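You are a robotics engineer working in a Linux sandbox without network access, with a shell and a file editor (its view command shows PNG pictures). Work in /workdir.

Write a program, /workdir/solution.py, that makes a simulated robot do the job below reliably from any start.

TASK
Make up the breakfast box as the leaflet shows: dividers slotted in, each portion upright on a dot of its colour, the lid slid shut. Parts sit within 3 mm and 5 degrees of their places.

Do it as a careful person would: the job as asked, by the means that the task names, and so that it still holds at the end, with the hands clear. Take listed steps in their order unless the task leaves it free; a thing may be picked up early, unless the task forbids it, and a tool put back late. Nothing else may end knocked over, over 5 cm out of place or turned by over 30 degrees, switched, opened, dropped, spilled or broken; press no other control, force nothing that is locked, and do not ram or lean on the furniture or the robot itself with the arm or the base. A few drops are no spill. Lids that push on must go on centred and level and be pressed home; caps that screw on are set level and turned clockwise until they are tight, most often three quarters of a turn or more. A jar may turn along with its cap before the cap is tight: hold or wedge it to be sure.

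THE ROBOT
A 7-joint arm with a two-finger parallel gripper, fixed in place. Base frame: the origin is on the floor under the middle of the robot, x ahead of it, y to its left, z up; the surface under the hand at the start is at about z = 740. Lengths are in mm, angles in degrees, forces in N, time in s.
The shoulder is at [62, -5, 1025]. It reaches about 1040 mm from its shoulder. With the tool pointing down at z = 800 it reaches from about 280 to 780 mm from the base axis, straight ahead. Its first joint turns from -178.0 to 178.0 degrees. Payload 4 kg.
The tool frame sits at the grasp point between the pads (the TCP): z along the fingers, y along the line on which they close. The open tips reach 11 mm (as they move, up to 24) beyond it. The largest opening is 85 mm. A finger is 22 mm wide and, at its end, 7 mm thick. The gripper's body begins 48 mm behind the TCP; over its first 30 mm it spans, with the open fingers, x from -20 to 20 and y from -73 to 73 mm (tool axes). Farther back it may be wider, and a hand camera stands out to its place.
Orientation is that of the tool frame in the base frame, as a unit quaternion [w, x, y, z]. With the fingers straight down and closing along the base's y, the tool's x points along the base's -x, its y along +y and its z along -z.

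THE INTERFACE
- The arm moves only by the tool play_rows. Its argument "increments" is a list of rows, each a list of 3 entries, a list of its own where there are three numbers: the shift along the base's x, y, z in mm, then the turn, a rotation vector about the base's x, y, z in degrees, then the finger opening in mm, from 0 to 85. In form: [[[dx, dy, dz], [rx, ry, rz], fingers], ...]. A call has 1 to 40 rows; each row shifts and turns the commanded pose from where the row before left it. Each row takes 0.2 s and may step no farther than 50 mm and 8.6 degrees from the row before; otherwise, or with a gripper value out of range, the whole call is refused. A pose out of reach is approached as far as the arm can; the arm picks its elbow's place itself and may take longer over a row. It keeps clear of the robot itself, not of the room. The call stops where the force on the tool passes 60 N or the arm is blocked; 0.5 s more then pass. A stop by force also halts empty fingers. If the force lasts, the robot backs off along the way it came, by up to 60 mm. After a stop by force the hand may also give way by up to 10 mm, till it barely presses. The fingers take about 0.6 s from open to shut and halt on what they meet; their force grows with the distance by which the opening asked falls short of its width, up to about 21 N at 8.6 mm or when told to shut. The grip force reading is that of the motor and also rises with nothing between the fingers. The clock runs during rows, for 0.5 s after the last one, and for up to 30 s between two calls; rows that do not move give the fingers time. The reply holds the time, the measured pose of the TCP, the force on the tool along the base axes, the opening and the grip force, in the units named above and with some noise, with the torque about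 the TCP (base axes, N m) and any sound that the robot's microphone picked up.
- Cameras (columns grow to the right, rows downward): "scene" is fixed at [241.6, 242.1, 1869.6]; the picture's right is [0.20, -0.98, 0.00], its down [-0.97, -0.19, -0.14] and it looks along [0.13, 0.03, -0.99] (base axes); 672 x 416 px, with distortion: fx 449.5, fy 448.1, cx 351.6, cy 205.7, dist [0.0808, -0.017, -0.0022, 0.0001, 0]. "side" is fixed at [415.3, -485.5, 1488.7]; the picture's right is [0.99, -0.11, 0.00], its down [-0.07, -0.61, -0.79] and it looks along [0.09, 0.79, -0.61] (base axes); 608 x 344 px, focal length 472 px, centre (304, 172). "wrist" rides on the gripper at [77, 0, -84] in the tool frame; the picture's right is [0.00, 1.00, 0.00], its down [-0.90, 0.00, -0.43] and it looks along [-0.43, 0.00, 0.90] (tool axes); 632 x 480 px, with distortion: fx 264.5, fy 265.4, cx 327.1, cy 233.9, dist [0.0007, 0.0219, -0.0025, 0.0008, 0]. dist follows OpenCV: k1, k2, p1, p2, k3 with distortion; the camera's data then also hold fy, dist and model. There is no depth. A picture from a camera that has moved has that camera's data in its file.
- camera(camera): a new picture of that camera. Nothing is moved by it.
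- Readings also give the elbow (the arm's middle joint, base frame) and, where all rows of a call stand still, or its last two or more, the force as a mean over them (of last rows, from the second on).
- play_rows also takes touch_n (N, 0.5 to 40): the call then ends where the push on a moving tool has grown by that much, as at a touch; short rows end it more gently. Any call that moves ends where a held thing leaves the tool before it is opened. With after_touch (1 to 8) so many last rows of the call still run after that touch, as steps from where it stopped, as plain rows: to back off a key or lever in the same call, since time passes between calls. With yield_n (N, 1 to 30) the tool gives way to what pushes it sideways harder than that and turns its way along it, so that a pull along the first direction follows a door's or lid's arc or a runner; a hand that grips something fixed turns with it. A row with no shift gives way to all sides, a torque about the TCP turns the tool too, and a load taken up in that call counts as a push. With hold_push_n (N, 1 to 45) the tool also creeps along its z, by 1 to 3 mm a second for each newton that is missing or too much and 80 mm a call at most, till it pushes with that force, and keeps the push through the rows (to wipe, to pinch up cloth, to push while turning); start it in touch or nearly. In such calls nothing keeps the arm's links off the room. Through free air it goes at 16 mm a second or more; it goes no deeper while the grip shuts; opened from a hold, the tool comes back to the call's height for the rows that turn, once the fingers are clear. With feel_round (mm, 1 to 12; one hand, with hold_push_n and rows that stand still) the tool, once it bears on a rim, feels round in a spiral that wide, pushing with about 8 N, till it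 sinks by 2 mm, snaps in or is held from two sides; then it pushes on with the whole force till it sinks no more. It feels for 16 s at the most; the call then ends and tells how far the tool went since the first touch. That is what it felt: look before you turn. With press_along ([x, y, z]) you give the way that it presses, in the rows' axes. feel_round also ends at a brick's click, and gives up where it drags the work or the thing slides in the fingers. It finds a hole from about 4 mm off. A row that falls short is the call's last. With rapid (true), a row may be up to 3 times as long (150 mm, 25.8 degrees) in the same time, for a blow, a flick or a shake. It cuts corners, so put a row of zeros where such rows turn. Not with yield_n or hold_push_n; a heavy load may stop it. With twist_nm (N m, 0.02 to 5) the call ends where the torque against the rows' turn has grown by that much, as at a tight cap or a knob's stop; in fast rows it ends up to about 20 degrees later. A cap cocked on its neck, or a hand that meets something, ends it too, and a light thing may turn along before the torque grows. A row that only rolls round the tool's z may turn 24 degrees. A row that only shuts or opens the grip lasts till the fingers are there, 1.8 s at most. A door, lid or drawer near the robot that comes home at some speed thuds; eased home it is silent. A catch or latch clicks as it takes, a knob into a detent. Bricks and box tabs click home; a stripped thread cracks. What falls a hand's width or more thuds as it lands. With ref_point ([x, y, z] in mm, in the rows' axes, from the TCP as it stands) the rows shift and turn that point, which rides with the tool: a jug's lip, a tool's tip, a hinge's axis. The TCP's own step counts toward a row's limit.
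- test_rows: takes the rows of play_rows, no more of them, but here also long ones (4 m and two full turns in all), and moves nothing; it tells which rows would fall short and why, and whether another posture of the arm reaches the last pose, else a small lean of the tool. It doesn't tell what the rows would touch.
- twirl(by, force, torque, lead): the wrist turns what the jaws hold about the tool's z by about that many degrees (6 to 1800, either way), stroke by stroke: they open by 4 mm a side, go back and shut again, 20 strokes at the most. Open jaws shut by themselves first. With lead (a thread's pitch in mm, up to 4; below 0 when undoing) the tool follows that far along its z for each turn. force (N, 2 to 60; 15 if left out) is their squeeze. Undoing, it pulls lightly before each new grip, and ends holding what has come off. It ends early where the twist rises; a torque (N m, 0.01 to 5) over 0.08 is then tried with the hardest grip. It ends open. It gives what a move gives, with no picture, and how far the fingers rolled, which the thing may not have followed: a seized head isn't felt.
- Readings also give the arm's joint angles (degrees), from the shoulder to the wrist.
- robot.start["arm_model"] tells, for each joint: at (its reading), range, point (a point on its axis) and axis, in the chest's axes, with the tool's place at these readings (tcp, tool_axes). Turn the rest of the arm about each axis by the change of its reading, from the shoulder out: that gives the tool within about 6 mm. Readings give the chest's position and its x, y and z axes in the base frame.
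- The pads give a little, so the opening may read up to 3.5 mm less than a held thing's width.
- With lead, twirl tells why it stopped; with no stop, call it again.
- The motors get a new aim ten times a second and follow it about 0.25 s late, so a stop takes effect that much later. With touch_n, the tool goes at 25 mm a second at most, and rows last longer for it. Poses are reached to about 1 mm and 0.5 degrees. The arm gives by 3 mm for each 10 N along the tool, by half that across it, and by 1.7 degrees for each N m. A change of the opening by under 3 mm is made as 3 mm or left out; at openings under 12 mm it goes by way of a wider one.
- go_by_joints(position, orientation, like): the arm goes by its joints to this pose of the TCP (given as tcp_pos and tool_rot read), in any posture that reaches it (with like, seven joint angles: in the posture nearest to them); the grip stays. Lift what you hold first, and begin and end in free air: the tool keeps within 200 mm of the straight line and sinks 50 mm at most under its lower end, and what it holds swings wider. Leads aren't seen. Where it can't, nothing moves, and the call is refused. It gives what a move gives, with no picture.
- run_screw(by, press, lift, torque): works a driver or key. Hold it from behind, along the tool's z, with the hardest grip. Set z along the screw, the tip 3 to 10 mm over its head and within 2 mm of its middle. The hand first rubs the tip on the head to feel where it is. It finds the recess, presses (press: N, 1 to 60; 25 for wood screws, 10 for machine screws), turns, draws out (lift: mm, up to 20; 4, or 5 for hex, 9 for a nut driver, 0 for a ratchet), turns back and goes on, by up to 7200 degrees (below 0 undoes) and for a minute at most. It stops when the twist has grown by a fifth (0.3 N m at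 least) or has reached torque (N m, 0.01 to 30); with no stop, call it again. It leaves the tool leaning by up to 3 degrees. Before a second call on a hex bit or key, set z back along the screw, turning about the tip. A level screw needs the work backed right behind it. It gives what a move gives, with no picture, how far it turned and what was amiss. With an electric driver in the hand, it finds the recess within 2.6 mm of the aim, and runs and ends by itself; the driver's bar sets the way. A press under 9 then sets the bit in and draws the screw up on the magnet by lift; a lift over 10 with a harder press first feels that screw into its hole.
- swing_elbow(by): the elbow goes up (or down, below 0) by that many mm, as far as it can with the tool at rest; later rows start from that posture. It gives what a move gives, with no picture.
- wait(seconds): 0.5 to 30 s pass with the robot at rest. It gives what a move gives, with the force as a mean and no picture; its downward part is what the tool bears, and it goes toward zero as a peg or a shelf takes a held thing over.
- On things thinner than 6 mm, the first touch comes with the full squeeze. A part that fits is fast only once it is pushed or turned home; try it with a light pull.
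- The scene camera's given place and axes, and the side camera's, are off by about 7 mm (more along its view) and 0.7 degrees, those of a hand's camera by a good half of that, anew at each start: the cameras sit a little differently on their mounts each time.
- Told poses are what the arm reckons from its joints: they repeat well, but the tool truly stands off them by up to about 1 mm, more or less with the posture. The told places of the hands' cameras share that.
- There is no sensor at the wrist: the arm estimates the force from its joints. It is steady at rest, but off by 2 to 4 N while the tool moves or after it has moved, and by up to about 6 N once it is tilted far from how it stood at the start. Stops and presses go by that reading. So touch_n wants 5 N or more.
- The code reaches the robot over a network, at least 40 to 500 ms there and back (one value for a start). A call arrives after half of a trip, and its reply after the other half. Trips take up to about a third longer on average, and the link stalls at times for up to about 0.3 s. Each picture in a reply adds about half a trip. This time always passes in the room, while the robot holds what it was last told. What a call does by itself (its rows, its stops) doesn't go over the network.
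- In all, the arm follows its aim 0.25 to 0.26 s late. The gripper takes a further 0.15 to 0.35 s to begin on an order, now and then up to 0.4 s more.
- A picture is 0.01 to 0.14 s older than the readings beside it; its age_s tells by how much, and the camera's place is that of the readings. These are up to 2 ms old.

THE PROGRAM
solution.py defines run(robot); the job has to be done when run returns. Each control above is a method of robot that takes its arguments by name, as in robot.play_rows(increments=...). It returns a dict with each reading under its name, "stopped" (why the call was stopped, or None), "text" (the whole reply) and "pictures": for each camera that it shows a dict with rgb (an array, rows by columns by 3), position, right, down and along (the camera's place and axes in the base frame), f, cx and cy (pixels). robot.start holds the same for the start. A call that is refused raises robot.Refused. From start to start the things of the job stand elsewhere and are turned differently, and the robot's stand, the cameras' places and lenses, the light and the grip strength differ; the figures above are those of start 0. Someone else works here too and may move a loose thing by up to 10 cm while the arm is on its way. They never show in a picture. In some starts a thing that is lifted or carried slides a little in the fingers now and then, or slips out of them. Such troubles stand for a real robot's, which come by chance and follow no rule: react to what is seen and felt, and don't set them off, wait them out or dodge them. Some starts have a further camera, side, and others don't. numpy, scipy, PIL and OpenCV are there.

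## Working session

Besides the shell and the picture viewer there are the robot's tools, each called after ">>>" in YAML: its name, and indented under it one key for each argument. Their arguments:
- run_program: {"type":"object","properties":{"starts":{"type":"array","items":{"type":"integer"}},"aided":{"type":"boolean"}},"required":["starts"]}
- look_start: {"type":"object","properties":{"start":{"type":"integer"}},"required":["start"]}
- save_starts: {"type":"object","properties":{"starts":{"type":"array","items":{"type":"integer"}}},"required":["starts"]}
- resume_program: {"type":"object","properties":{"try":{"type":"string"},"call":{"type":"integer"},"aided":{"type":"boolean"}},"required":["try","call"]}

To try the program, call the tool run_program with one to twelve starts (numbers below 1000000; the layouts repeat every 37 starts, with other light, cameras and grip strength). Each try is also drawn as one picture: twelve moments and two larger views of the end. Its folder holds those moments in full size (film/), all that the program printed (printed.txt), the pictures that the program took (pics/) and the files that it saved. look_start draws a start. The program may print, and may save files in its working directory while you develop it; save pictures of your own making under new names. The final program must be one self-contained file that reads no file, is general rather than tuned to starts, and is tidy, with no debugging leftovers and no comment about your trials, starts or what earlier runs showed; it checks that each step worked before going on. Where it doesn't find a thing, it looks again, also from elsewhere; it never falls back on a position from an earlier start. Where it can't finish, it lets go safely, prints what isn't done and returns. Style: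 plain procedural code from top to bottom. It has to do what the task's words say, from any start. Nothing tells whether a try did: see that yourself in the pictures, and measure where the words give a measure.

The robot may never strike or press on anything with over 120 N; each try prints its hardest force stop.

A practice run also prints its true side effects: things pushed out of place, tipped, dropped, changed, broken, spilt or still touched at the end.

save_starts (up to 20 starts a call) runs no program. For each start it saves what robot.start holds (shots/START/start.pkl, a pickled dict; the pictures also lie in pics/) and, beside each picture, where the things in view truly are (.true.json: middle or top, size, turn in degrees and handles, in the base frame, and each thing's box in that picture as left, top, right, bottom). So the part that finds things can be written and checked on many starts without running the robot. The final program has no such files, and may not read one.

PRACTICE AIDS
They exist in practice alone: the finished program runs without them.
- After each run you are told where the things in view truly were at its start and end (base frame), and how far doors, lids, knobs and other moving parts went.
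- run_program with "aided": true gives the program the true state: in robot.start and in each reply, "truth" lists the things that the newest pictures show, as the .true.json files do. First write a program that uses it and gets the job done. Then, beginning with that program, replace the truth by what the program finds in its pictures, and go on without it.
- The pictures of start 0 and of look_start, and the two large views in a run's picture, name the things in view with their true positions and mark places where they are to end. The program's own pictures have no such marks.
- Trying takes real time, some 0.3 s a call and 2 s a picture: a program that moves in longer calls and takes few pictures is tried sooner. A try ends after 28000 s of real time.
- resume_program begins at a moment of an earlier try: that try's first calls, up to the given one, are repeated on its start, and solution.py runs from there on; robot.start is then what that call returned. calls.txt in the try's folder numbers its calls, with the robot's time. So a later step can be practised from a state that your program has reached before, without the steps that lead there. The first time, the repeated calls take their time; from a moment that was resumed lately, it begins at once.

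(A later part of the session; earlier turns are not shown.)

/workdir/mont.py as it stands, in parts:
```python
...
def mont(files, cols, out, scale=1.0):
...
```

```bash
cd /workdir
mkdir -p src; cat > src/00_head.py <<'E'
"""Make up the breakfast box: dividers, back row, front row, sliding lid.

Lengths are in mm and angles in degrees. Once the box is found, all poses are
in the bench frame: the origin is in the middle of the box's floor as it first
stood, x runs along the box toward the end where the lid goes in, y toward the
back row, z up.
"""
import itertools
import math
from types import SimpleNamespace

import cv2
import numpy as np
from scipy.ndimage import gaussian_filter1d, map_coordinates
from scipy.optimize import least_squares
from scipy.spatial.transform import Rotation

# The box and its parts.
FLOOR_IN_BASE = 755.0
MAT, TABLE = -6.0, -15.0
PITCH, DOT_RADIUS = 64.0, 19.0
INNER, WALL = np.array([158.0, 62.0]), 8.0
RIM, SILL = 62.0, 52.0
LONG, SHORT, THICK, HIGH = 315.0, 123.0, 4.0, 34.0
LID, HANDLE = np.array([324.0, 131.0, 5.0]), np.array([44.0, 14.0, 18.0])
LID_SHUT = 4.0

# The dots in the leaflet's order: the back row, then the front row.
COLOURS = ["red", "orange", "purple", "brown", "yellow",
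           "green", "black", "white", "white", "pink"]
DOTS = np.array([[(i - 2) * PITCH, side * PITCH / 2, 0.0]
                 for side in (1, -1) for i in range(5)])

# The arm.
UPPER_ARM, FOREARM, WRIST_TO_TCP = 420.8, 314.3, 309.5
TRAVEL = 135.0
X, Y, Z = np.eye(3)

arm = SimpleNamespace()
bench = SimpleNamespace()


class Trouble(Exception):
    """A step that could not be done."""


E
cat > src/10_geom.py <<'E'
# ---------------------------------------------------------------- geometry

def turn(vector):
    return Rotation.from_rotvec(vector, degrees=True).as_matrix()


def turn_of(R):
    return Rotation.from_matrix(R).as_rotvec(degrees=True)


def unit(v):
    return v / np.maximum(np.linalg.norm(v, axis=-1, keepdims=True), 1e-9)


def wrap(angle, period=360.0):
    return (angle + period / 2) % period - period / 2


def heading(v):
    return math.degrees(math.atan2(v[1], v[0]))


def level(angle):
    """The level unit vector with this heading."""
    return np.array([math.cos(math.radians(angle)), math.sin(math.radians(angle)), 0.0])


def angle_between(a, b):
    return math.degrees(math.atan2(np.linalg.norm(np.cross(a, b)), np.dot(a, b)))


def tool_down(yaw, tilt=0.0):
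    """Fingers down, the camera toward yaw; a positive tilt points them that way too."""
    return turn(Z * yaw) @ np.diag([1.0, -1.0, -1.0]) @ turn(Y * tilt)


def pose(p, R):
    return SimpleNamespace(p=np.array(p, float), R=np.array(R, float))


def chain(a, b):
    """Pose b, given in the frame of pose a, in a's own frame of reference."""
    return pose(a.p + a.R @ b.p, a.R @ b.R)


def inverse(a):
    return pose(-a.p @ a.R, a.R.T)


def shifted(a, shift):
    return pose(a.p + shift, a.R)


def nudged(a, x):
    """Pose a, shifted by x[:3] and turned by x[3:6] in its own axes."""
    return chain(a, pose(x[:3], turn(x[3:6])))


def place(a, points):
    return np.asarray(points) @ a.R.T + a.p


def local(a, points):
    return (np.asarray(points) - a.p) @ a.R


E
cat > src/20_arm.py <<'E'
# --------------------------------------------------------------------- arm

def start_arm(robot):
    model = robot.start["arm_model"]
    arm.robot = robot
    arm.base = pose(np.zeros(3), np.eye(3))
    arm.shoulder = np.array(robot.start["chest position"]) + [*model["point"][0][:2], model["point"][1][2]]
    arm.opening = 85.0
    arm.camera_error = np.zeros(6)
    arm.mounts = []
    note(robot.start)
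    arm.aim = arm.at
    note_mount(robot.start["pictures"]["wrist"])


def note(reply):
    w, x, y, z = reply["tool_rot"]
    arm.reading = reply
    arm.at = chain(arm.base, pose(reply["tcp_pos"], Rotation.from_quat([x, y, z, w]).as_matrix()))
    arm.width = reply["gripper_width"]
    arm.force = arm.base.R @ reply["force"]


def use_frame(frame):
    """Reckon all poses from now on in this frame, which is given in the present one."""
    back = inverse(frame)
    arm.base, arm.aim, arm.at = (chain(back, a) for a in (arm.base, arm.aim, arm.at))


def shoulder():
    return place(arm.base, arm.shoulder)


def reach_margin(tool):
    """Degrees left to the nearest limit of elbow and wrist with the elbow up; below 0 if out of reach."""
    z = tool.R[:, 2]
    span = tool.p - WRIST_TO_TCP * z - shoulder()
    length = np.linalg.norm(span)
    if length > UPPER_ARM + FOREARM - 1 or math.hypot(*span[:2]) < 240:
        return -90.0
    along = span / length
    foot = (UPPER_ARM ** 2 - FOREARM ** 2 + length ** 2) / (2 * length)
    upper = foot * along + math.sqrt(UPPER_ARM ** 2 - foot ** 2) * unit(Z - along * along[2])
    fore = span - upper
    elbow, wrist = angle_between(upper, fore), angle_between(fore, z)
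    roll = angle_between(np.cross(z, np.cross(fore, z)), tool.R[:, 0])
    twist = angle_between(np.cross(fore, z), np.cross(upper, fore))
    return min(elbow - 28, 135 - elbow, wrist - 20, 108 - wrist, 150 - roll, 130 - twist)


def swing_and_yaw(tool, roll=0.0):
    """The tool's lean and its yaw, the yaw unwrapped so that the last joint lies near roll."""
    z = tool.R[:, 2]
    swing = unit(np.cross(-Z, z)) * angle_between(-Z, z)
    ahead = heading(arm.base.R[:, 0])
    outward = ahead + wrap(heading(tool.p - WRIST_TO_TCP * z - shoulder()) - ahead)
    return swing, outward + roll + wrap(heading(turn(-swing) @ tool.R[:, 0]) - outward - roll)


def play(rows, **options):
    """Play rows of (shift, turn, opening); returns why they were stopped, or None."""
    for first in range(0, len(rows), 40):
        batch = rows[first:first + 40]
        note(arm.robot.play_rows(
            increments=[[(s @ arm.base.R).tolist(), (t @ arm.base.R).tolist(), float(g)] for s, t, g in batch],
            **options))
        for shift, rotation, arm.opening in batch:
            arm.aim = pose(arm.aim.p + shift, turn(rotation) @ arm.aim.R)
        if arm.reading["stopped"]:
            arm.aim = arm.at
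            return arm.reading["stopped"]
    return None


def rows_to(goal, start, opening, step, swivel):
    roll = arm.reading["joint angles"][6]
    swing0, yaw0 = swing_and_yaw(start, roll if start is arm.aim else 0.0)
    swing1, yaw1 = swing_and_yaw(goal)
    count = max(1, math.ceil(np.linalg.norm(goal.p - start.p) / step),
                math.ceil((abs(yaw1 - yaw0) + np.linalg.norm(swing1 - swing0)) / swivel))
    path = [turn(swing0 + (swing1 - swing0) * k) @ tool_down(yaw0 + (yaw1 - yaw0) * k)
            for k in np.linspace(0, 1, count + 1)]
    return [((goal.p - start.p) / count, turn_of(b @ a.T), opening) for a, b in zip(path, path[1:])]


def move(*goals, opening=None, step=40.0, swivel=8.0, **options):
    """Move the tool through these poses along straight lines; returns why it was stopped, or None."""
    opening = arm.opening if opening is None else opening
    rows = []
    for start, goal in zip((arm.aim, *goals), goals):
        rows += rows_to(goal, start, opening, step, swivel)
    return play(rows, **options)


def travel(goal, opening=None):
    """Go up, across and down to a pose."""
    height = max(bench.travel, min(arm.aim.p[2], goal.p[2]))
    way = [shifted(a, Z * (height - a.p[2])) for a in (arm.aim, goal) if a.p[2] < height - 1]
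    for _ in range(2):
        stopped = move(*way, goal, opening=opening)
        if not stopped:
            return
        way = []
    raise Trouble(f"the arm did not get where it should: {stopped}")


def set_fingers(opening):
    still = np.zeros(3)
    return play([(still, still, opening)] * 2)


def settle():
    """Let the arm come to rest, and bring the reckoned aim toward the measured pose."""
    note(arm.robot.wait(seconds=0.5))
    error = chain(inverse(arm.aim), arm.at)
    arm.aim = nudged(arm.aim, 0.5 * np.r_[error.p, turn_of(error.R)])


def tip_reach(opening):
    """How far the fingertips stand out beyond the TCP."""
    return float(np.interp(opening, [0, 20, 40, 60, 85], [23.6, 23.7, 22.0, 18.7, 10.7]))


E
cat > src/30_cam.py <<'E'
# ----------------------------------------------------------------- cameras

def told_pose(picture):
    axes = np.array([picture["right"], picture["down"], picture["along"]]).T
    return pose(picture["position"], Rotation.from_matrix(axes).as_matrix())


def note_mount(picture):
    """Average the told place of the hand camera on the tool."""
    arm.mounts.append(chain(inverse(arm.at), chain(arm.base, told_pose(picture))))
    arm.mount = pose(np.mean([m.p for m in arm.mounts], axis=0),
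                     Rotation.from_matrix([m.R for m in arm.mounts]).mean().as_matrix())


def make_view(picture, on_hand):
    rgb = np.asarray(picture["rgb"], np.float32)[..., :3]
    view = SimpleNamespace(
        rgb=rgb, told=told_pose(picture), on_hand=on_hand, width=arm.width,
        focal=np.array([picture["f"], picture.get("fy", picture["f"])]),
        centre=np.array([picture["cx"], picture["cy"]]),
        dist=np.array(picture.get("dist", np.zeros(5)), float))
    return aimed(view, arm.camera_error)


def aimed(view, camera_error):
    """The view with its camera and tool poses in the present frame."""
    told = chain(arm.base, view.told)
    view.camera = nudged(told, camera_error) if view.on_hand else told
    view.tool = chain(told, inverse(arm.mount)) if view.on_hand else None
    return view


def look():
    settle()
    picture = arm.robot.camera(camera="wrist")["pictures"]["wrist"]
    note_mount(picture)
    return make_view(picture, True)


def project(view, points):
    q = local(view.camera, points)
    depth = np.maximum(q[..., 2], 1e-3)
    x, y = np.clip(q[..., 0] / depth, -1.7, 1.7), np.clip(q[..., 1] / depth, -1.7, 1.7)
    k1, k2, p1, p2, k3 = view.dist
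    r = np.minimum(x * x + y * y, 3.0)
    radial = 1 + r * (k1 + r * (k2 + r * k3))
    return view.centre + view.focal * np.stack(
        [x * radial + 2 * p1 * x * y + p2 * (r + 2 * x * x),
         y * radial + 2 * p2 * x * y + p1 * (r + 2 * y * y)], axis=-1)


def in_sight(view, points):
    """Which points lie in the picture and not behind the gripper."""
    uv = project(view, points)
    seen = np.all((uv > 3) & (uv < np.array(view.rgb.shape[1::-1]) - 4), axis=-1)
    if view.on_hand:
        eye = local(view.tool, view.camera.p)
        q = local(view.tool, points)
        for side in (13.0, -13.0):
            part = (eye[0] - side) / np.maximum(eye[0] - q[..., 0], 1e-3)
            hit = eye + part[..., None] * (q - eye)
            finger = (hit[..., 2] < tip_reach(view.width) + 3) & (np.abs(hit[..., 1]) > view.width / 2 - 2)
            seen &= ~((part < 1) & (finger | (hit[..., 2] < -35)))
    return seen


def sample(image, uv):
    where = [uv[..., 1], uv[..., 0]]
    if image.ndim == 2:
        return map_coordinates(image, where, order=1, mode="nearest")
    return np.stack([sample(image[..., c], uv) for c in range(image.shape[2])], axis=-1)


def grid(low, high, cell, height):
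    xs, ys = (np.arange(a, b, cell) for a, b in zip(low, high))
    return np.stack([*np.meshgrid(xs, ys), np.full((len(ys), len(xs)), float(height))], axis=-1)


def plan_view(view, image, points):
    """The image as seen from above on a grid of points, and which of them are in sight."""
    uv = project(view, points).astype(np.float32)
    return cv2.remap(image, uv, None, cv2.INTER_LINEAR), in_sight(view, points)


def shade(rgb):
    """Colours as lightness, redness and yellowness, on a logarithmic scale."""
    r, g, b = np.moveaxis(np.log(np.asarray(rgb, np.float32) + 6), -1, 0)
    return np.stack([(r + g + b) / 3, r - g, (r + g) / 2 - b], axis=-1)


def find_edges(view, image, outline, reach, least):
    """For each point of an outline the strongest edge within reach pixels across it.

    In a one-channel image only steps down toward the outside count. Returns the
    edges' pixels, the outline's normals and which points have an edge.
    """
    points, tangents, outward = outline
    uv = project(view, points)
    normals = unit(project(view, points + 0.5 * tangents) - uv)[:, ::-1] * [1, -1]
    normals *= np.where(np.sum(normals * (project(view, points + 0.5 * outward) - uv), axis=1) < 0, -1, 1)[:, None]
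    steps = np.arange(-reach - 2, reach + 2.01, 0.5)
    slope = gaussian_filter1d(sample(image, uv[:, None] + normals[:, None] * steps[:, None]),
                              1.5, axis=1, order=1, mode="nearest") * 2
    strength = np.linalg.norm(slope, axis=2) if image.ndim == 3 else -slope
    peak = (strength[:, 1:-1] >= strength[:, :-2]) & (strength[:, 1:-1] > strength[:, 2:])
    merit = strength[:, 1:-1] * peak * (np.abs(steps[1:-1]) <= reach) * (1 - 0.5 * (steps[1:-1] / reach) ** 2)
    best, rows = merit.argmax(axis=1) + 1, np.arange(len(uv))
    before, top, after = (strength[rows, best + k] for k in (-1, 0, 1))
    offset = steps[best] + 0.25 * np.clip((after - before) / np.maximum(2 * top - before - after, 1e-9), -1, 1)
    found = (merit.max(axis=1) > 0) & (top > least)
    return uv + normals * offset[:, None], normals, found


def fit_outline(sights, outline, spread, reaches, least, usable=in_sight):
    """Fit the numbers x of outline(x, view) to the edges in sights, a list of (view, image).

    spread tells how far each number is likely to lie from 0. Returns x, the share of
    the usable outline that has an edge right on it, and the count of such edges.
    """
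    spread = np.asarray(spread, float)
    x = np.zeros(len(spread))
    for reach in reaches:
        edges, expected = [], 0
        for view, image in sights:
            shape = outline(x, view)
            seen = usable(view, shape[0])
            uv, normals, found = find_edges(view, image, shape, reach, least)
            edges.append((view, uv, normals, found & seen))
            expected += seen.sum()

        def misses(x):
            gaps = [np.sum((project(v, outline(x, v)[0]) - uv) * n, axis=1)[ok] for v, uv, n, ok in edges]
            return np.concatenate(gaps)

        def residuals(x):
            gaps, scale = misses(x), max(0.5, reach / 4)
            return np.r_[np.sign(gaps) * scale * np.sqrt(np.log1p((gaps / scale) ** 2)), x / spread]

        x = least_squares(residuals, x, x_scale=spread, max_nfev=12).x
    close = int(np.sum(np.abs(misses(x)) < 1.0))
    return x, close / max(expected, 1), close


def line_outline(a, b, outward, spacing):
    a, b = np.array(a, float), np.array(b, float)
    count = max(2, round(np.linalg.norm(b - a) / spacing))
    points = a + (np.arange(count)[:, None] + 0.5) / count * (b - a)
    return points, np.tile(unit(b - a), (count, 1)), np.tile(outward, (count, 1))


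def ring_outline(centre, radius, count):
    angles = np.linspace(0, 2 * np.pi, count, endpoint=False)
    outward = np.stack([np.cos(angles), np.sin(angles), np.zeros(count)], axis=1)
    return centre + radius * outward, np.cross(Z, outward), outward


def joined(outlines):
    return tuple(np.concatenate(parts) for parts in zip(*outlines))


def moved_outline(frame, outline):
    points, tangents, outward = outline
    return place(frame, points), tangents @ frame.R.T, outward @ frame.R.T


def best_matches(maps, patterns, points, yaws):
    """For each cell of a grid the best score and yaw of a pattern laid over the maps.

    Each map has its pattern, a list of (x, y, weight).
    """
    cell = points[0, 1, 0] - points[0, 0, 0]
    best = np.full(points.shape[:2], -np.inf, np.float32)
    best_yaw = np.zeros_like(best)
    half = math.ceil(max(np.hypot(p[:, 0], p[:, 1]).max() for p in patterns) / cell) + 1
    for yaw in yaws:
        score = np.zeros_like(best)
        for image, pattern in zip(maps, patterns):
            cols, rows = np.round(pattern[:, :2] @ turn(Z * yaw)[:2, :2].T / cell).astype(int).T + half
            kernel = np.zeros((2 * half + 1, 2 * half + 1), np.float32)
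            np.add.at(kernel, (rows, cols), pattern[:, 2])
            score += cv2.filter2D(image.astype(np.float32), -1, kernel, borderType=cv2.BORDER_CONSTANT)
        best_yaw[score > best] = yaw
        best = np.maximum(best, score)
    return best, best_yaw


def peak_pose(scores, yaws, points):
    spot = np.unravel_index(scores.argmax(), scores.shape)
    return pose(points[spot], turn(Z * float(yaws[spot]))), float(scores[spot])


E
cat > dev/lib.py <<'E'
import glob, sys, pickle, json, os
sys.path.append('/workdir'); from mont import mont
for f in sorted(glob.glob('/workdir/src/*.py')): exec(compile(open(f).read(), f, 'exec'))
np.set_printoptions(precision=2, suppress=True, linewidth=170)
def shot(s):
    d=pickle.load(open(f'/workdir/shots/{s}/start.pkl','rb'))
    start_arm(SimpleNamespace(start=d))
    things=json.load(open(f'/workdir/shots/{s}/pics/000_scene.true.json'))['things']
    ld=things[0]; A=turn(Z*ld['yaw'])
    return d, things, pose(np.array(ld['centre'])*[1,1,0]+A@[0,98,755],A)
def bgr(a): return np.clip(a,0,255).astype(np.uint8)[:,:,::-1].copy()
E
cat > dev/t1.py <<'E'
from lib import *
ims=[]
for s in range(37):
    d,things,B=shot(s); use_frame(B)
    v=make_view(d['pictures']['scene'],False)
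    im,ok=plan_view(v,v.rgb,grid((-230,-140),(230,120),1.7,0)); ims.append(bgr(im[::-1]))
mont(ims,7,'../v/a.png')
E
cd dev; python3 t1.py
```

```text
(no output)
```

View /workdir/v/a.png

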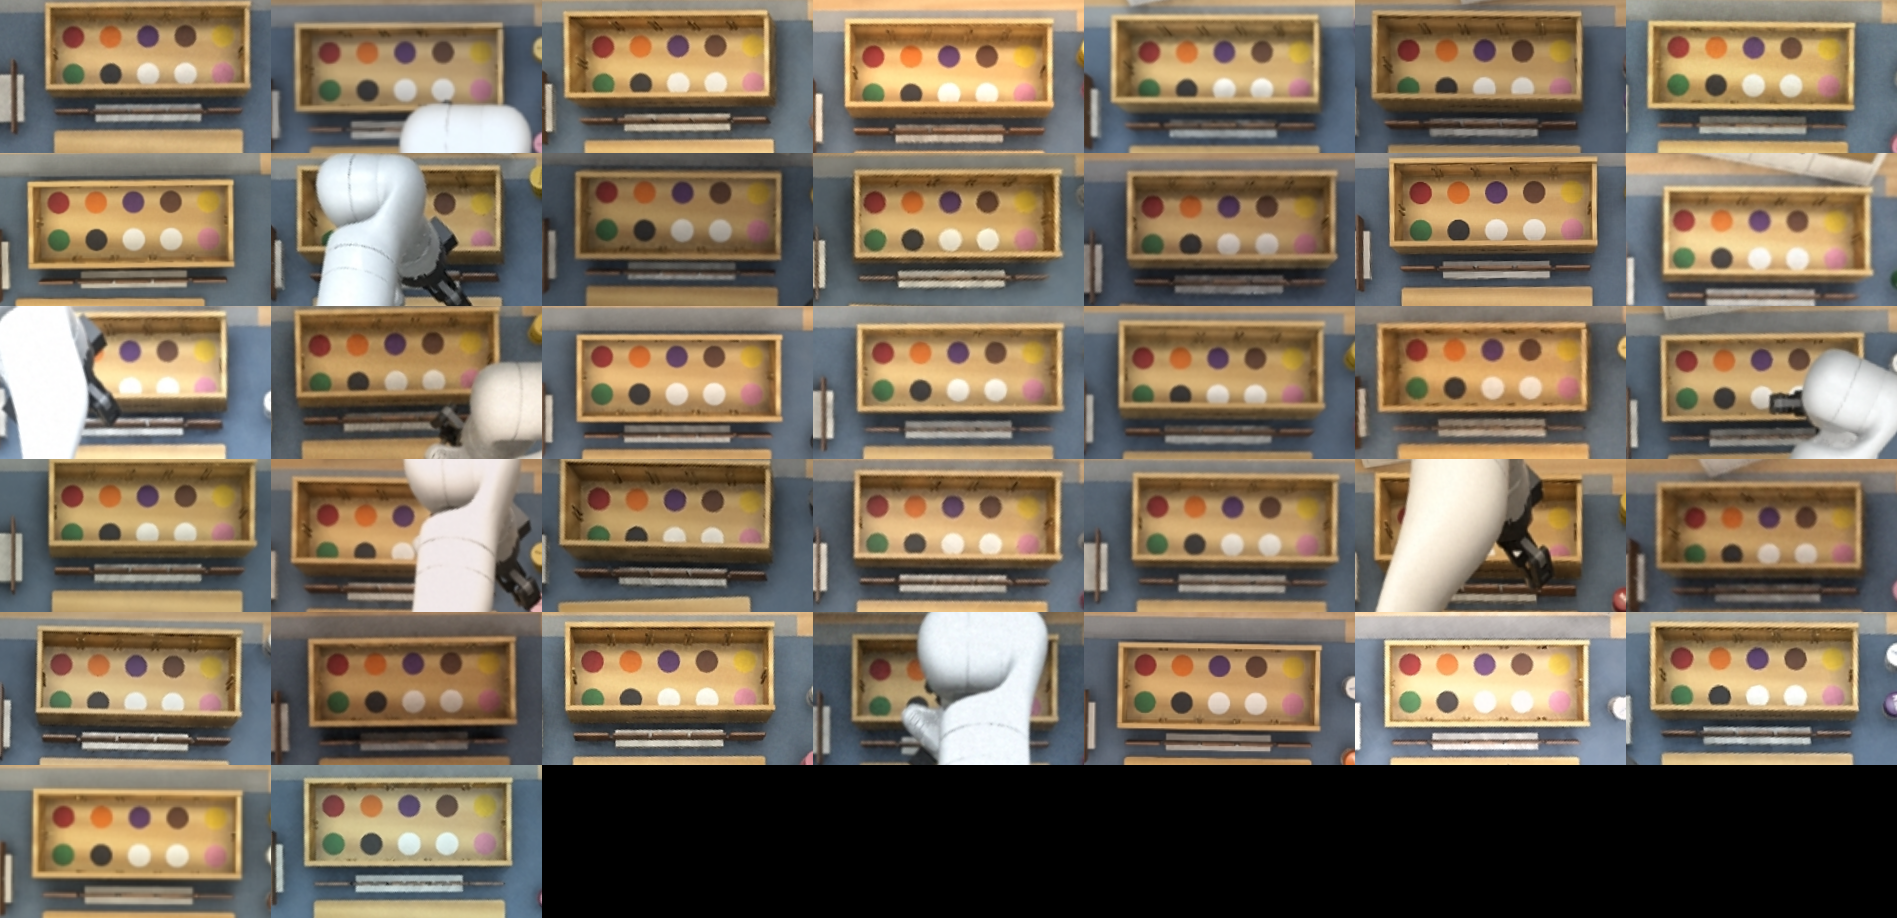

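```bash
cd /workdir/dev; cat > t2.py <<'E'
from lib import *
from scipy.ndimage import median_filter
allc=[]
for s in range(37):
    if s in (1,8,14,15,20,22,26,31): continue
    d,things,B=shot(s); use_frame(B)
    v=make_view(d['pictures']['scene'],False)
    G=grid((-230,-140),(230,120),4,0)
    im,ok=plan_view(v,v.rgb,G); im=np.clip(im,0,255).astype(np.uint8)
    dif=shade(cv2.blur(im,(3,3)))-shade(cv2.medianBlur(im,19))
    pats=np.array([[*DOTS[k][:2],1] for k in (0,2,3,5,6)]); 
    sc,yw=best_matches([-dif[...,0],dif[...,0]],[pats,np.array([[*DOTS[k][:2],1] for k in (7,8)]+[[-96,32,1],[-32,32,1],[32,32,1],[-64,0,.5],[0,0,.5]])],G,[0])
    P,_=peak_pose(sc,yw,G)
    ij=np.round((place(P,DOTS)[:,:2]-G[0,0,:2])/4).astype(int)
    allc.append(dif[ij[:,1],ij[:,0]])
allc=np.array(allc)
for k in range(10): print(COLOURS[k],np.median(allc[:,k],0),np.percentile(allc[:,k],85,0)-np.percentile(allc[:,k],15,0))
E
python3 t2.py
```

```text
red [-0.38  0.5  -0.05] [0.17 0.1  0.14]
orange [-0.21  0.14  0.3 ] [0.16 0.15 0.2 ]
purple [-0.39  0.09 -0.48] [0.19 0.05 0.16]
brown [-0.41  0.08 -0.11] [0.26 0.06 0.1 ]
yellow [-0.03 -0.    0.3 ] [0.16 0.02 0.13]
green [-0.44 -0.52 -0.23] [0.12 0.06 0.07]
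black [-0.85 -0.12 -0.35] [0.1  0.06 0.1 ]
white [ 0.31 -0.15 -0.39] [0.08 0.02 0.07]
white [ 0.34 -0.16 -0.39] [0.08 0.03 0.06]
pink [ 0.09  0.13 -0.27] [0.08 0.04 0.07]
```

```bash
cd /workdir; ls; for f in src/*.py; do echo "#### $f"; cat $f; done
```

```text
dev
mont.py
pics
runs
shots
solution.py
src
start0
stats_.py
v
#### src/00_head.py
"""Make up the breakfast box: dividers, back row, front row, sliding lid.

Lengths are in mm and angles in degrees. Once the box is found, all poses are
in the bench frame: the origin is in the middle of the box's floor as it first
stood, x runs along the box toward the end where the lid goes in, y toward the
back row, z up.
"""
import itertools
import math
from types import SimpleNamespace

import cv2
import numpy as np
from scipy.ndimage import gaussian_filter1d, map_coordinates
from scipy.optimize import least_squares
from scipy.spatial.transform import Rotation

# The box and its parts.
FLOOR_IN_BASE = 755.0
MAT, TABLE = -6.0, -15.0
PITCH, DOT_RADIUS = 64.0, 19.0
INNER, WALL = np.array([158.0, 62.0]), 8.0
RIM, SILL = 62.0, 52.0
LONG, SHORT, THICK, HIGH = 315.0, 123.0, 4.0, 34.0
LID, HANDLE = np.array([324.0, 131.0, 5.0]), np.array([44.0, 14.0, 18.0])
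LID_SHUT = 4.0

# The dots in the leaflet's order: the back row, then the front row.
COLOURS = ["red", "orange", "purple", "brown", "yellow",
           "green", "black", "white", "white", "pink"]
DOTS = np.array([[(i - 2) * PITCH, side * PITCH / 2, 0.0]
                 for side in (1, -1) for i in range(5)])

# The arm.
UPPER_ARM, FOREARM, WRIST_TO_TCP = 420.8, 314.3, 309.5
TRAVEL = 135.0
X, Y, Z = np.eye(3)

arm = SimpleNamespace()
bench = SimpleNamespace()


class Trouble(Exception):
    """A step that could not be done."""


#### src/10_geom.py
# ---------------------------------------------------------------- geometry

def turn(vector):
    return Rotation.from_rotvec(vector, degrees=True).as_matrix()


def turn_of(R):
    return Rotation.from_matrix(R).as_rotvec(degrees=True)


def unit(v):
    return v / np.maximum(np.linalg.norm(v, axis=-1, keepdims=True), 1e-9)


def wrap(angle, period=360.0):
    return (angle + period / 2) % period - period / 2


def heading(v):
    return math.degrees(math.atan2(v[1], v[0]))


def level(angle):
    """The level unit vector with this heading."""
    return np.array([math.cos(math.radians(angle)), math.sin(math.radians(angle)), 0.0])


def angle_between(a, b):
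    return math.degrees(math.atan2(np.linalg.norm(np.cross(a, b)), np.dot(a, b)))


def tool_down(yaw, tilt=0.0):
    """Fingers down, the camera toward yaw; a positive tilt points them that way too."""
    return turn(Z * yaw) @ np.diag([1.0, -1.0, -1.0]) @ turn(Y * tilt)


def pose(p, R):
    return SimpleNamespace(p=np.array(p, float), R=np.array(R, float))


def chain(a, b):
    """Pose b, given in the frame of pose a, in a's own frame of reference."""
    return pose(a.p + a.R @ b.p, a.R @ b.R)


def inverse(a):
    return pose(-a.p @ a.R, a.R.T)


def shifted(a, shift):
    return pose(a.p + shift, a.R)


def nudged(a, x):
    """Pose a, shifted by x[:3] and turned by x[3:6] in its own axes."""
    return chain(a, pose(x[:3], turn(x[3:6])))


def place(a, points):
    return np.asarray(points) @ a.R.T + a.p


def local(a, points):
    return (np.asarray(points) - a.p) @ a.R


#### src/20_arm.py
# --------------------------------------------------------------------- arm

def start_arm(robot):
    model = robot.start["arm_model"]
    arm.robot = robot
    arm.base = pose(np.zeros(3), np.eye(3))
    arm.shoulder = np.array(robot.start["chest position"]) + [*model["point"][0][:2], model["point"][1][2]]
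    arm.opening = 85.0
    arm.camera_error = np.zeros(6)
    arm.mounts = []
    note(robot.start)
    arm.aim = arm.at
    note_mount(robot.start["pictures"]["wrist"])


def note(reply):
    w, x, y, z = reply["tool_rot"]
    arm.reading = reply
    arm.at = chain(arm.base, pose(reply["tcp_pos"], Rotation.from_quat([x, y, z, w]).as_matrix()))
    arm.width = reply["gripper_width"]
    arm.force = arm.base.R @ reply["force"]


def use_frame(frame):
    """Reckon all poses from now on in this frame, which is given in the present one."""
    back = inverse(frame)
    arm.base, arm.aim, arm.at = (chain(back, a) for a in (arm.base, arm.aim, arm.at))


def shoulder():
    return place(arm.base, arm.shoulder)


def reach_margin(tool):
    """Degrees left to the nearest limit of elbow and wrist with the elbow up; below 0 if out of reach."""
    z = tool.R[:, 2]
    span = tool.p - WRIST_TO_TCP * z - shoulder()
    length = np.linalg.norm(span)
    if length > UPPER_ARM + FOREARM - 1 or math.hypot(*span[:2]) < 240:
        return -90.0
    along = span / length
    foot = (UPPER_ARM ** 2 - FOREARM ** 2 + length ** 2) / (2 * length)
    upper = foot * along + math.sqrt(UPPER_ARM ** 2 - foot ** 2) * unit(Z - along * along[2])
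    fore = span - upper
    elbow, wrist = angle_between(upper, fore), angle_between(fore, z)
    roll = angle_between(np.cross(z, np.cross(fore, z)), tool.R[:, 0])
    twist = angle_between(np.cross(fore, z), np.cross(upper, fore))
    return min(elbow - 28, 135 - elbow, wrist - 20, 108 - wrist, 150 - roll, 130 - twist)


def swing_and_yaw(tool, roll=0.0):
    """The tool's lean and its yaw, the yaw unwrapped so that the last joint lies near roll."""
    z = tool.R[:, 2]
    swing = unit(np.cross(-Z, z)) * angle_between(-Z, z)
    ahead = heading(arm.base.R[:, 0])
    outward = ahead + wrap(heading(tool.p - WRIST_TO_TCP * z - shoulder()) - ahead)
    return swing, outward + roll + wrap(heading(turn(-swing) @ tool.R[:, 0]) - outward - roll)


def play(rows, **options):
    """Play rows of (shift, turn, opening); returns why they were stopped, or None."""
    for first in range(0, len(rows), 40):
        batch = rows[first:first + 40]
        note(arm.robot.play_rows(
            increments=[[(s @ arm.base.R).tolist(), (t @ arm.base.R).tolist(), float(g)] for s, t, g in batch],
            **options))
        for shift, rotation, arm.opening in batch:
            arm.aim = pose(arm.aim.p + shift, turn(rotation) @ arm.aim.R)
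        if arm.reading["stopped"]:
            arm.aim = arm.at
            return arm.reading["stopped"]
    return None


def rows_to(goal, start, opening, step, swivel):
    roll = arm.reading["joint angles"][6]
    swing0, yaw0 = swing_and_yaw(start, roll if start is arm.aim else 0.0)
    swing1, yaw1 = swing_and_yaw(goal)
    count = max(1, math.ceil(np.linalg.norm(goal.p - start.p) / step),
                math.ceil((abs(yaw1 - yaw0) + np.linalg.norm(swing1 - swing0)) / swivel))
    path = [turn(swing0 + (swing1 - swing0) * k) @ tool_down(yaw0 + (yaw1 - yaw0) * k)
            for k in np.linspace(0, 1, count + 1)]
    return [((goal.p - start.p) / count, turn_of(b @ a.T), opening) for a, b in zip(path, path[1:])]


def move(*goals, opening=None, step=40.0, swivel=8.0, **options):
    """Move the tool through these poses along straight lines; returns why it was stopped, or None."""
    opening = arm.opening if opening is None else opening
    rows = []
    for start, goal in zip((arm.aim, *goals), goals):
        rows += rows_to(goal, start, opening, step, swivel)
    return play(rows, **options)


def travel(goal, opening=None):
    """Go up, across and down to a pose."""
    height = max(bench.travel, min(arm.aim.p[2], goal.p[2]))
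    way = [shifted(a, Z * (height - a.p[2])) for a in (arm.aim, goal) if a.p[2] < height - 1]
    for _ in range(2):
        stopped = move(*way, goal, opening=opening)
        if not stopped:
            return
        way = []
    raise Trouble(f"the arm did not get where it should: {stopped}")


def set_fingers(opening):
    still = np.zeros(3)
    return play([(still, still, opening)] * 2)


def settle():
    """Let the arm come to rest, and bring the reckoned aim toward the measured pose."""
    note(arm.robot.wait(seconds=0.5))
    error = chain(inverse(arm.aim), arm.at)
    arm.aim = nudged(arm.aim, 0.5 * np.r_[error.p, turn_of(error.R)])


def tip_reach(opening):
    """How far the fingertips stand out beyond the TCP."""
    return float(np.interp(opening, [0, 20, 40, 60, 85], [23.6, 23.7, 22.0, 18.7, 10.7]))


#### src/30_cam.py
# ----------------------------------------------------------------- cameras

def told_pose(picture):
    axes = np.array([picture["right"], picture["down"], picture["along"]]).T
    return pose(picture["position"], Rotation.from_matrix(axes).as_matrix())


def note_mount(picture):
    """Average the told place of the hand camera on the tool."""
    arm.mounts.append(chain(inverse(arm.at), chain(arm.base, told_pose(picture))))
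    arm.mount = pose(np.mean([m.p for m in arm.mounts], axis=0),
                     Rotation.from_matrix([m.R for m in arm.mounts]).mean().as_matrix())


def make_view(picture, on_hand):
    rgb = np.asarray(picture["rgb"], np.float32)[..., :3]
    view = SimpleNamespace(
        rgb=rgb, told=told_pose(picture), on_hand=on_hand, width=arm.width,
        focal=np.array([picture["f"], picture.get("fy", picture["f"])]),
        centre=np.array([picture["cx"], picture["cy"]]),
        dist=np.array(picture.get("dist", np.zeros(5)), float))
    return aimed(view, arm.camera_error)


def aimed(view, camera_error):
    """The view with its camera and tool poses in the present frame."""
    told = chain(arm.base, view.told)
    view.camera = nudged(told, camera_error) if view.on_hand else told
    view.tool = chain(told, inverse(arm.mount)) if view.on_hand else None
    return view


def look():
    settle()
    picture = arm.robot.camera(camera="wrist")["pictures"]["wrist"]
    note_mount(picture)
    return make_view(picture, True)


def project(view, points):
    q = local(view.camera, points)
    depth = np.maximum(q[..., 2], 1e-3)
    x, y = np.clip(q[..., 0] / depth, -1.7, 1.7), np.clip(q[..., 1] / depth, -1.7, 1.7)
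    k1, k2, p1, p2, k3 = view.dist
    r = np.minimum(x * x + y * y, 3.0)
    radial = 1 + r * (k1 + r * (k2 + r * k3))
    return view.centre + view.focal * np.stack(
        [x * radial + 2 * p1 * x * y + p2 * (r + 2 * x * x),
         y * radial + 2 * p2 * x * y + p1 * (r + 2 * y * y)], axis=-1)


def in_sight(view, points):
    """Which points lie in the picture and not behind the gripper."""
    uv = project(view, points)
    seen = np.all((uv > 3) & (uv < np.array(view.rgb.shape[1::-1]) - 4), axis=-1)
    if view.on_hand:
        eye = local(view.tool, view.camera.p)
        q = local(view.tool, points)
        for side in (13.0, -13.0):
            part = (eye[0] - side) / np.maximum(eye[0] - q[..., 0], 1e-3)
            hit = eye + part[..., None] * (q - eye)
            finger = (hit[..., 2] < tip_reach(view.width) + 3) & (np.abs(hit[..., 1]) > view.width / 2 - 2)
            seen &= ~((part < 1) & (finger | (hit[..., 2] < -35)))
    return seen


def sample(image, uv):
    where = [uv[..., 1], uv[..., 0]]
    if image.ndim == 2:
        return map_coordinates(image, where, order=1, mode="nearest")
    return np.stack([sample(image[..., c], uv) for c in range(image.shape[2])], axis=-1)


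def grid(low, high, cell, height):
    xs, ys = (np.arange(a, b, cell) for a, b in zip(low, high))
    return np.stack([*np.meshgrid(xs, ys), np.full((len(ys), len(xs)), float(height))], axis=-1)


def plan_view(view, image, points):
    """The image as seen from above on a grid of points, and which of them are in sight."""
    uv = project(view, points).astype(np.float32)
    return cv2.remap(image, uv, None, cv2.INTER_LINEAR), in_sight(view, points)


def shade(rgb):
    """Colours as lightness, redness and yellowness, on a logarithmic scale."""
    r, g, b = np.moveaxis(np.log(np.asarray(rgb, np.float32) + 6), -1, 0)
    return np.stack([(r + g + b) / 3, r - g, (r + g) / 2 - b], axis=-1)


def find_edges(view, image, outline, reach, least):
    """For each point of an outline the strongest edge within reach pixels across it.

    In a one-channel image only steps down toward the outside count. Returns the
    edges' pixels, the outline's normals and which points have an edge.
    """
    points, tangents, outward = outline
    uv = project(view, points)
    normals = unit(project(view, points + 0.5 * tangents) - uv)[:, ::-1] * [1, -1]
    normals *= np.where(np.sum(normals * (project(view, points + 0.5 * outward) - uv), axis=1) < 0, -1, 1)[:, None]
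    steps = np.arange(-reach - 2, reach + 2.01, 0.5)
    slope = gaussian_filter1d(sample(image, uv[:, None] + normals[:, None] * steps[:, None]),
                              1.5, axis=1, order=1, mode="nearest") * 2
    strength = np.linalg.norm(slope, axis=2) if image.ndim == 3 else -slope
    peak = (strength[:, 1:-1] >= strength[:, :-2]) & (strength[:, 1:-1] > strength[:, 2:])
    merit = strength[:, 1:-1] * peak * (np.abs(steps[1:-1]) <= reach) * (1 - 0.5 * (steps[1:-1] / reach) ** 2)
    best, rows = merit.argmax(axis=1) + 1, np.arange(len(uv))
    before, top, after = (strength[rows, best + k] for k in (-1, 0, 1))
    offset = steps[best] + 0.25 * np.clip((after - before) / np.maximum(2 * top - before - after, 1e-9), -1, 1)
    found = (merit.max(axis=1) > 0) & (top > least)
    return uv + normals * offset[:, None], normals, found


def fit_outline(sights, outline, spread, reaches, least, usable=in_sight):
    """Fit the numbers x of outline(x, view) to the edges in sights, a list of (view, image).

    spread tells how far each number is likely to lie from 0. Returns x, the share of
    the usable outline that has an edge right on it, and the count of such edges.
    """
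    spread = np.asarray(spread, float)
    x = np.zeros(len(spread))
    for reach in reaches:
        edges, expected = [], 0
        for view, image in sights:
            shape = outline(x, view)
            seen = usable(view, shape[0])
            uv, normals, found = find_edges(view, image, shape, reach, least)
            edges.append((view, uv, normals, found & seen))
            expected += seen.sum()

        def misses(x):
            gaps = [np.sum((project(v, outline(x, v)[0]) - uv) * n, axis=1)[ok] for v, uv, n, ok in edges]
            return np.concatenate(gaps)

        def residuals(x):
            gaps, scale = misses(x), max(0.5, reach / 4)
            return np.r_[np.sign(gaps) * scale * np.sqrt(np.log1p((gaps / scale) ** 2)), x / spread]

        x = least_squares(residuals, x, x_scale=spread, max_nfev=12).x
    close = int(np.sum(np.abs(misses(x)) < 1.0))
    return x, close / max(expected, 1), close


def line_outline(a, b, outward, spacing):
    a, b = np.array(a, float), np.array(b, float)
    count = max(2, round(np.linalg.norm(b - a) / spacing))
    points = a + (np.arange(count)[:, None] + 0.5) / count * (b - a)
    return points, np.tile(unit(b - a), (count, 1)), np.tile(outward, (count, 1))


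def ring_outline(centre, radius, count):
    angles = np.linspace(0, 2 * np.pi, count, endpoint=False)
    outward = np.stack([np.cos(angles), np.sin(angles), np.zeros(count)], axis=1)
    return centre + radius * outward, np.cross(Z, outward), outward


def joined(outlines):
    return tuple(np.concatenate(parts) for parts in zip(*outlines))


def moved_outline(frame, outline):
    points, tangents, outward = outline
    return place(frame, points), tangents @ frame.R.T, outward @ frame.R.T


def best_matches(maps, patterns, points, yaws):
    """For each cell of a grid the best score and yaw of a pattern laid over the maps.

    Each map has its pattern, a list of (x, y, weight).
    """
    cell = points[0, 1, 0] - points[0, 0, 0]
    best = np.full(points.shape[:2], -np.inf, np.float32)
    best_yaw = np.zeros_like(best)
    half = math.ceil(max(np.hypot(p[:, 0], p[:, 1]).max() for p in patterns) / cell) + 1
    for yaw in yaws:
        score = np.zeros_like(best)
        for image, pattern in zip(maps, patterns):
            cols, rows = np.round(pattern[:, :2] @ turn(Z * yaw)[:2, :2].T / cell).astype(int).T + half
            kernel = np.zeros((2 * half + 1, 2 * half + 1), np.float32)
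            np.add.at(kernel, (rows, cols), pattern[:, 2])
            score += cv2.filter2D(image.astype(np.float32), -1, kernel, borderType=cv2.BORDER_CONSTANT)
        best_yaw[score > best] = yaw
        best = np.maximum(best, score)
    return best, best_yaw


def peak_pose(scores, yaws, points):
    spot = np.unravel_index(scores.argmax(), scores.shape)
    return pose(points[spot], turn(Z * float(yaws[spot]))), float(scores[spot])
```

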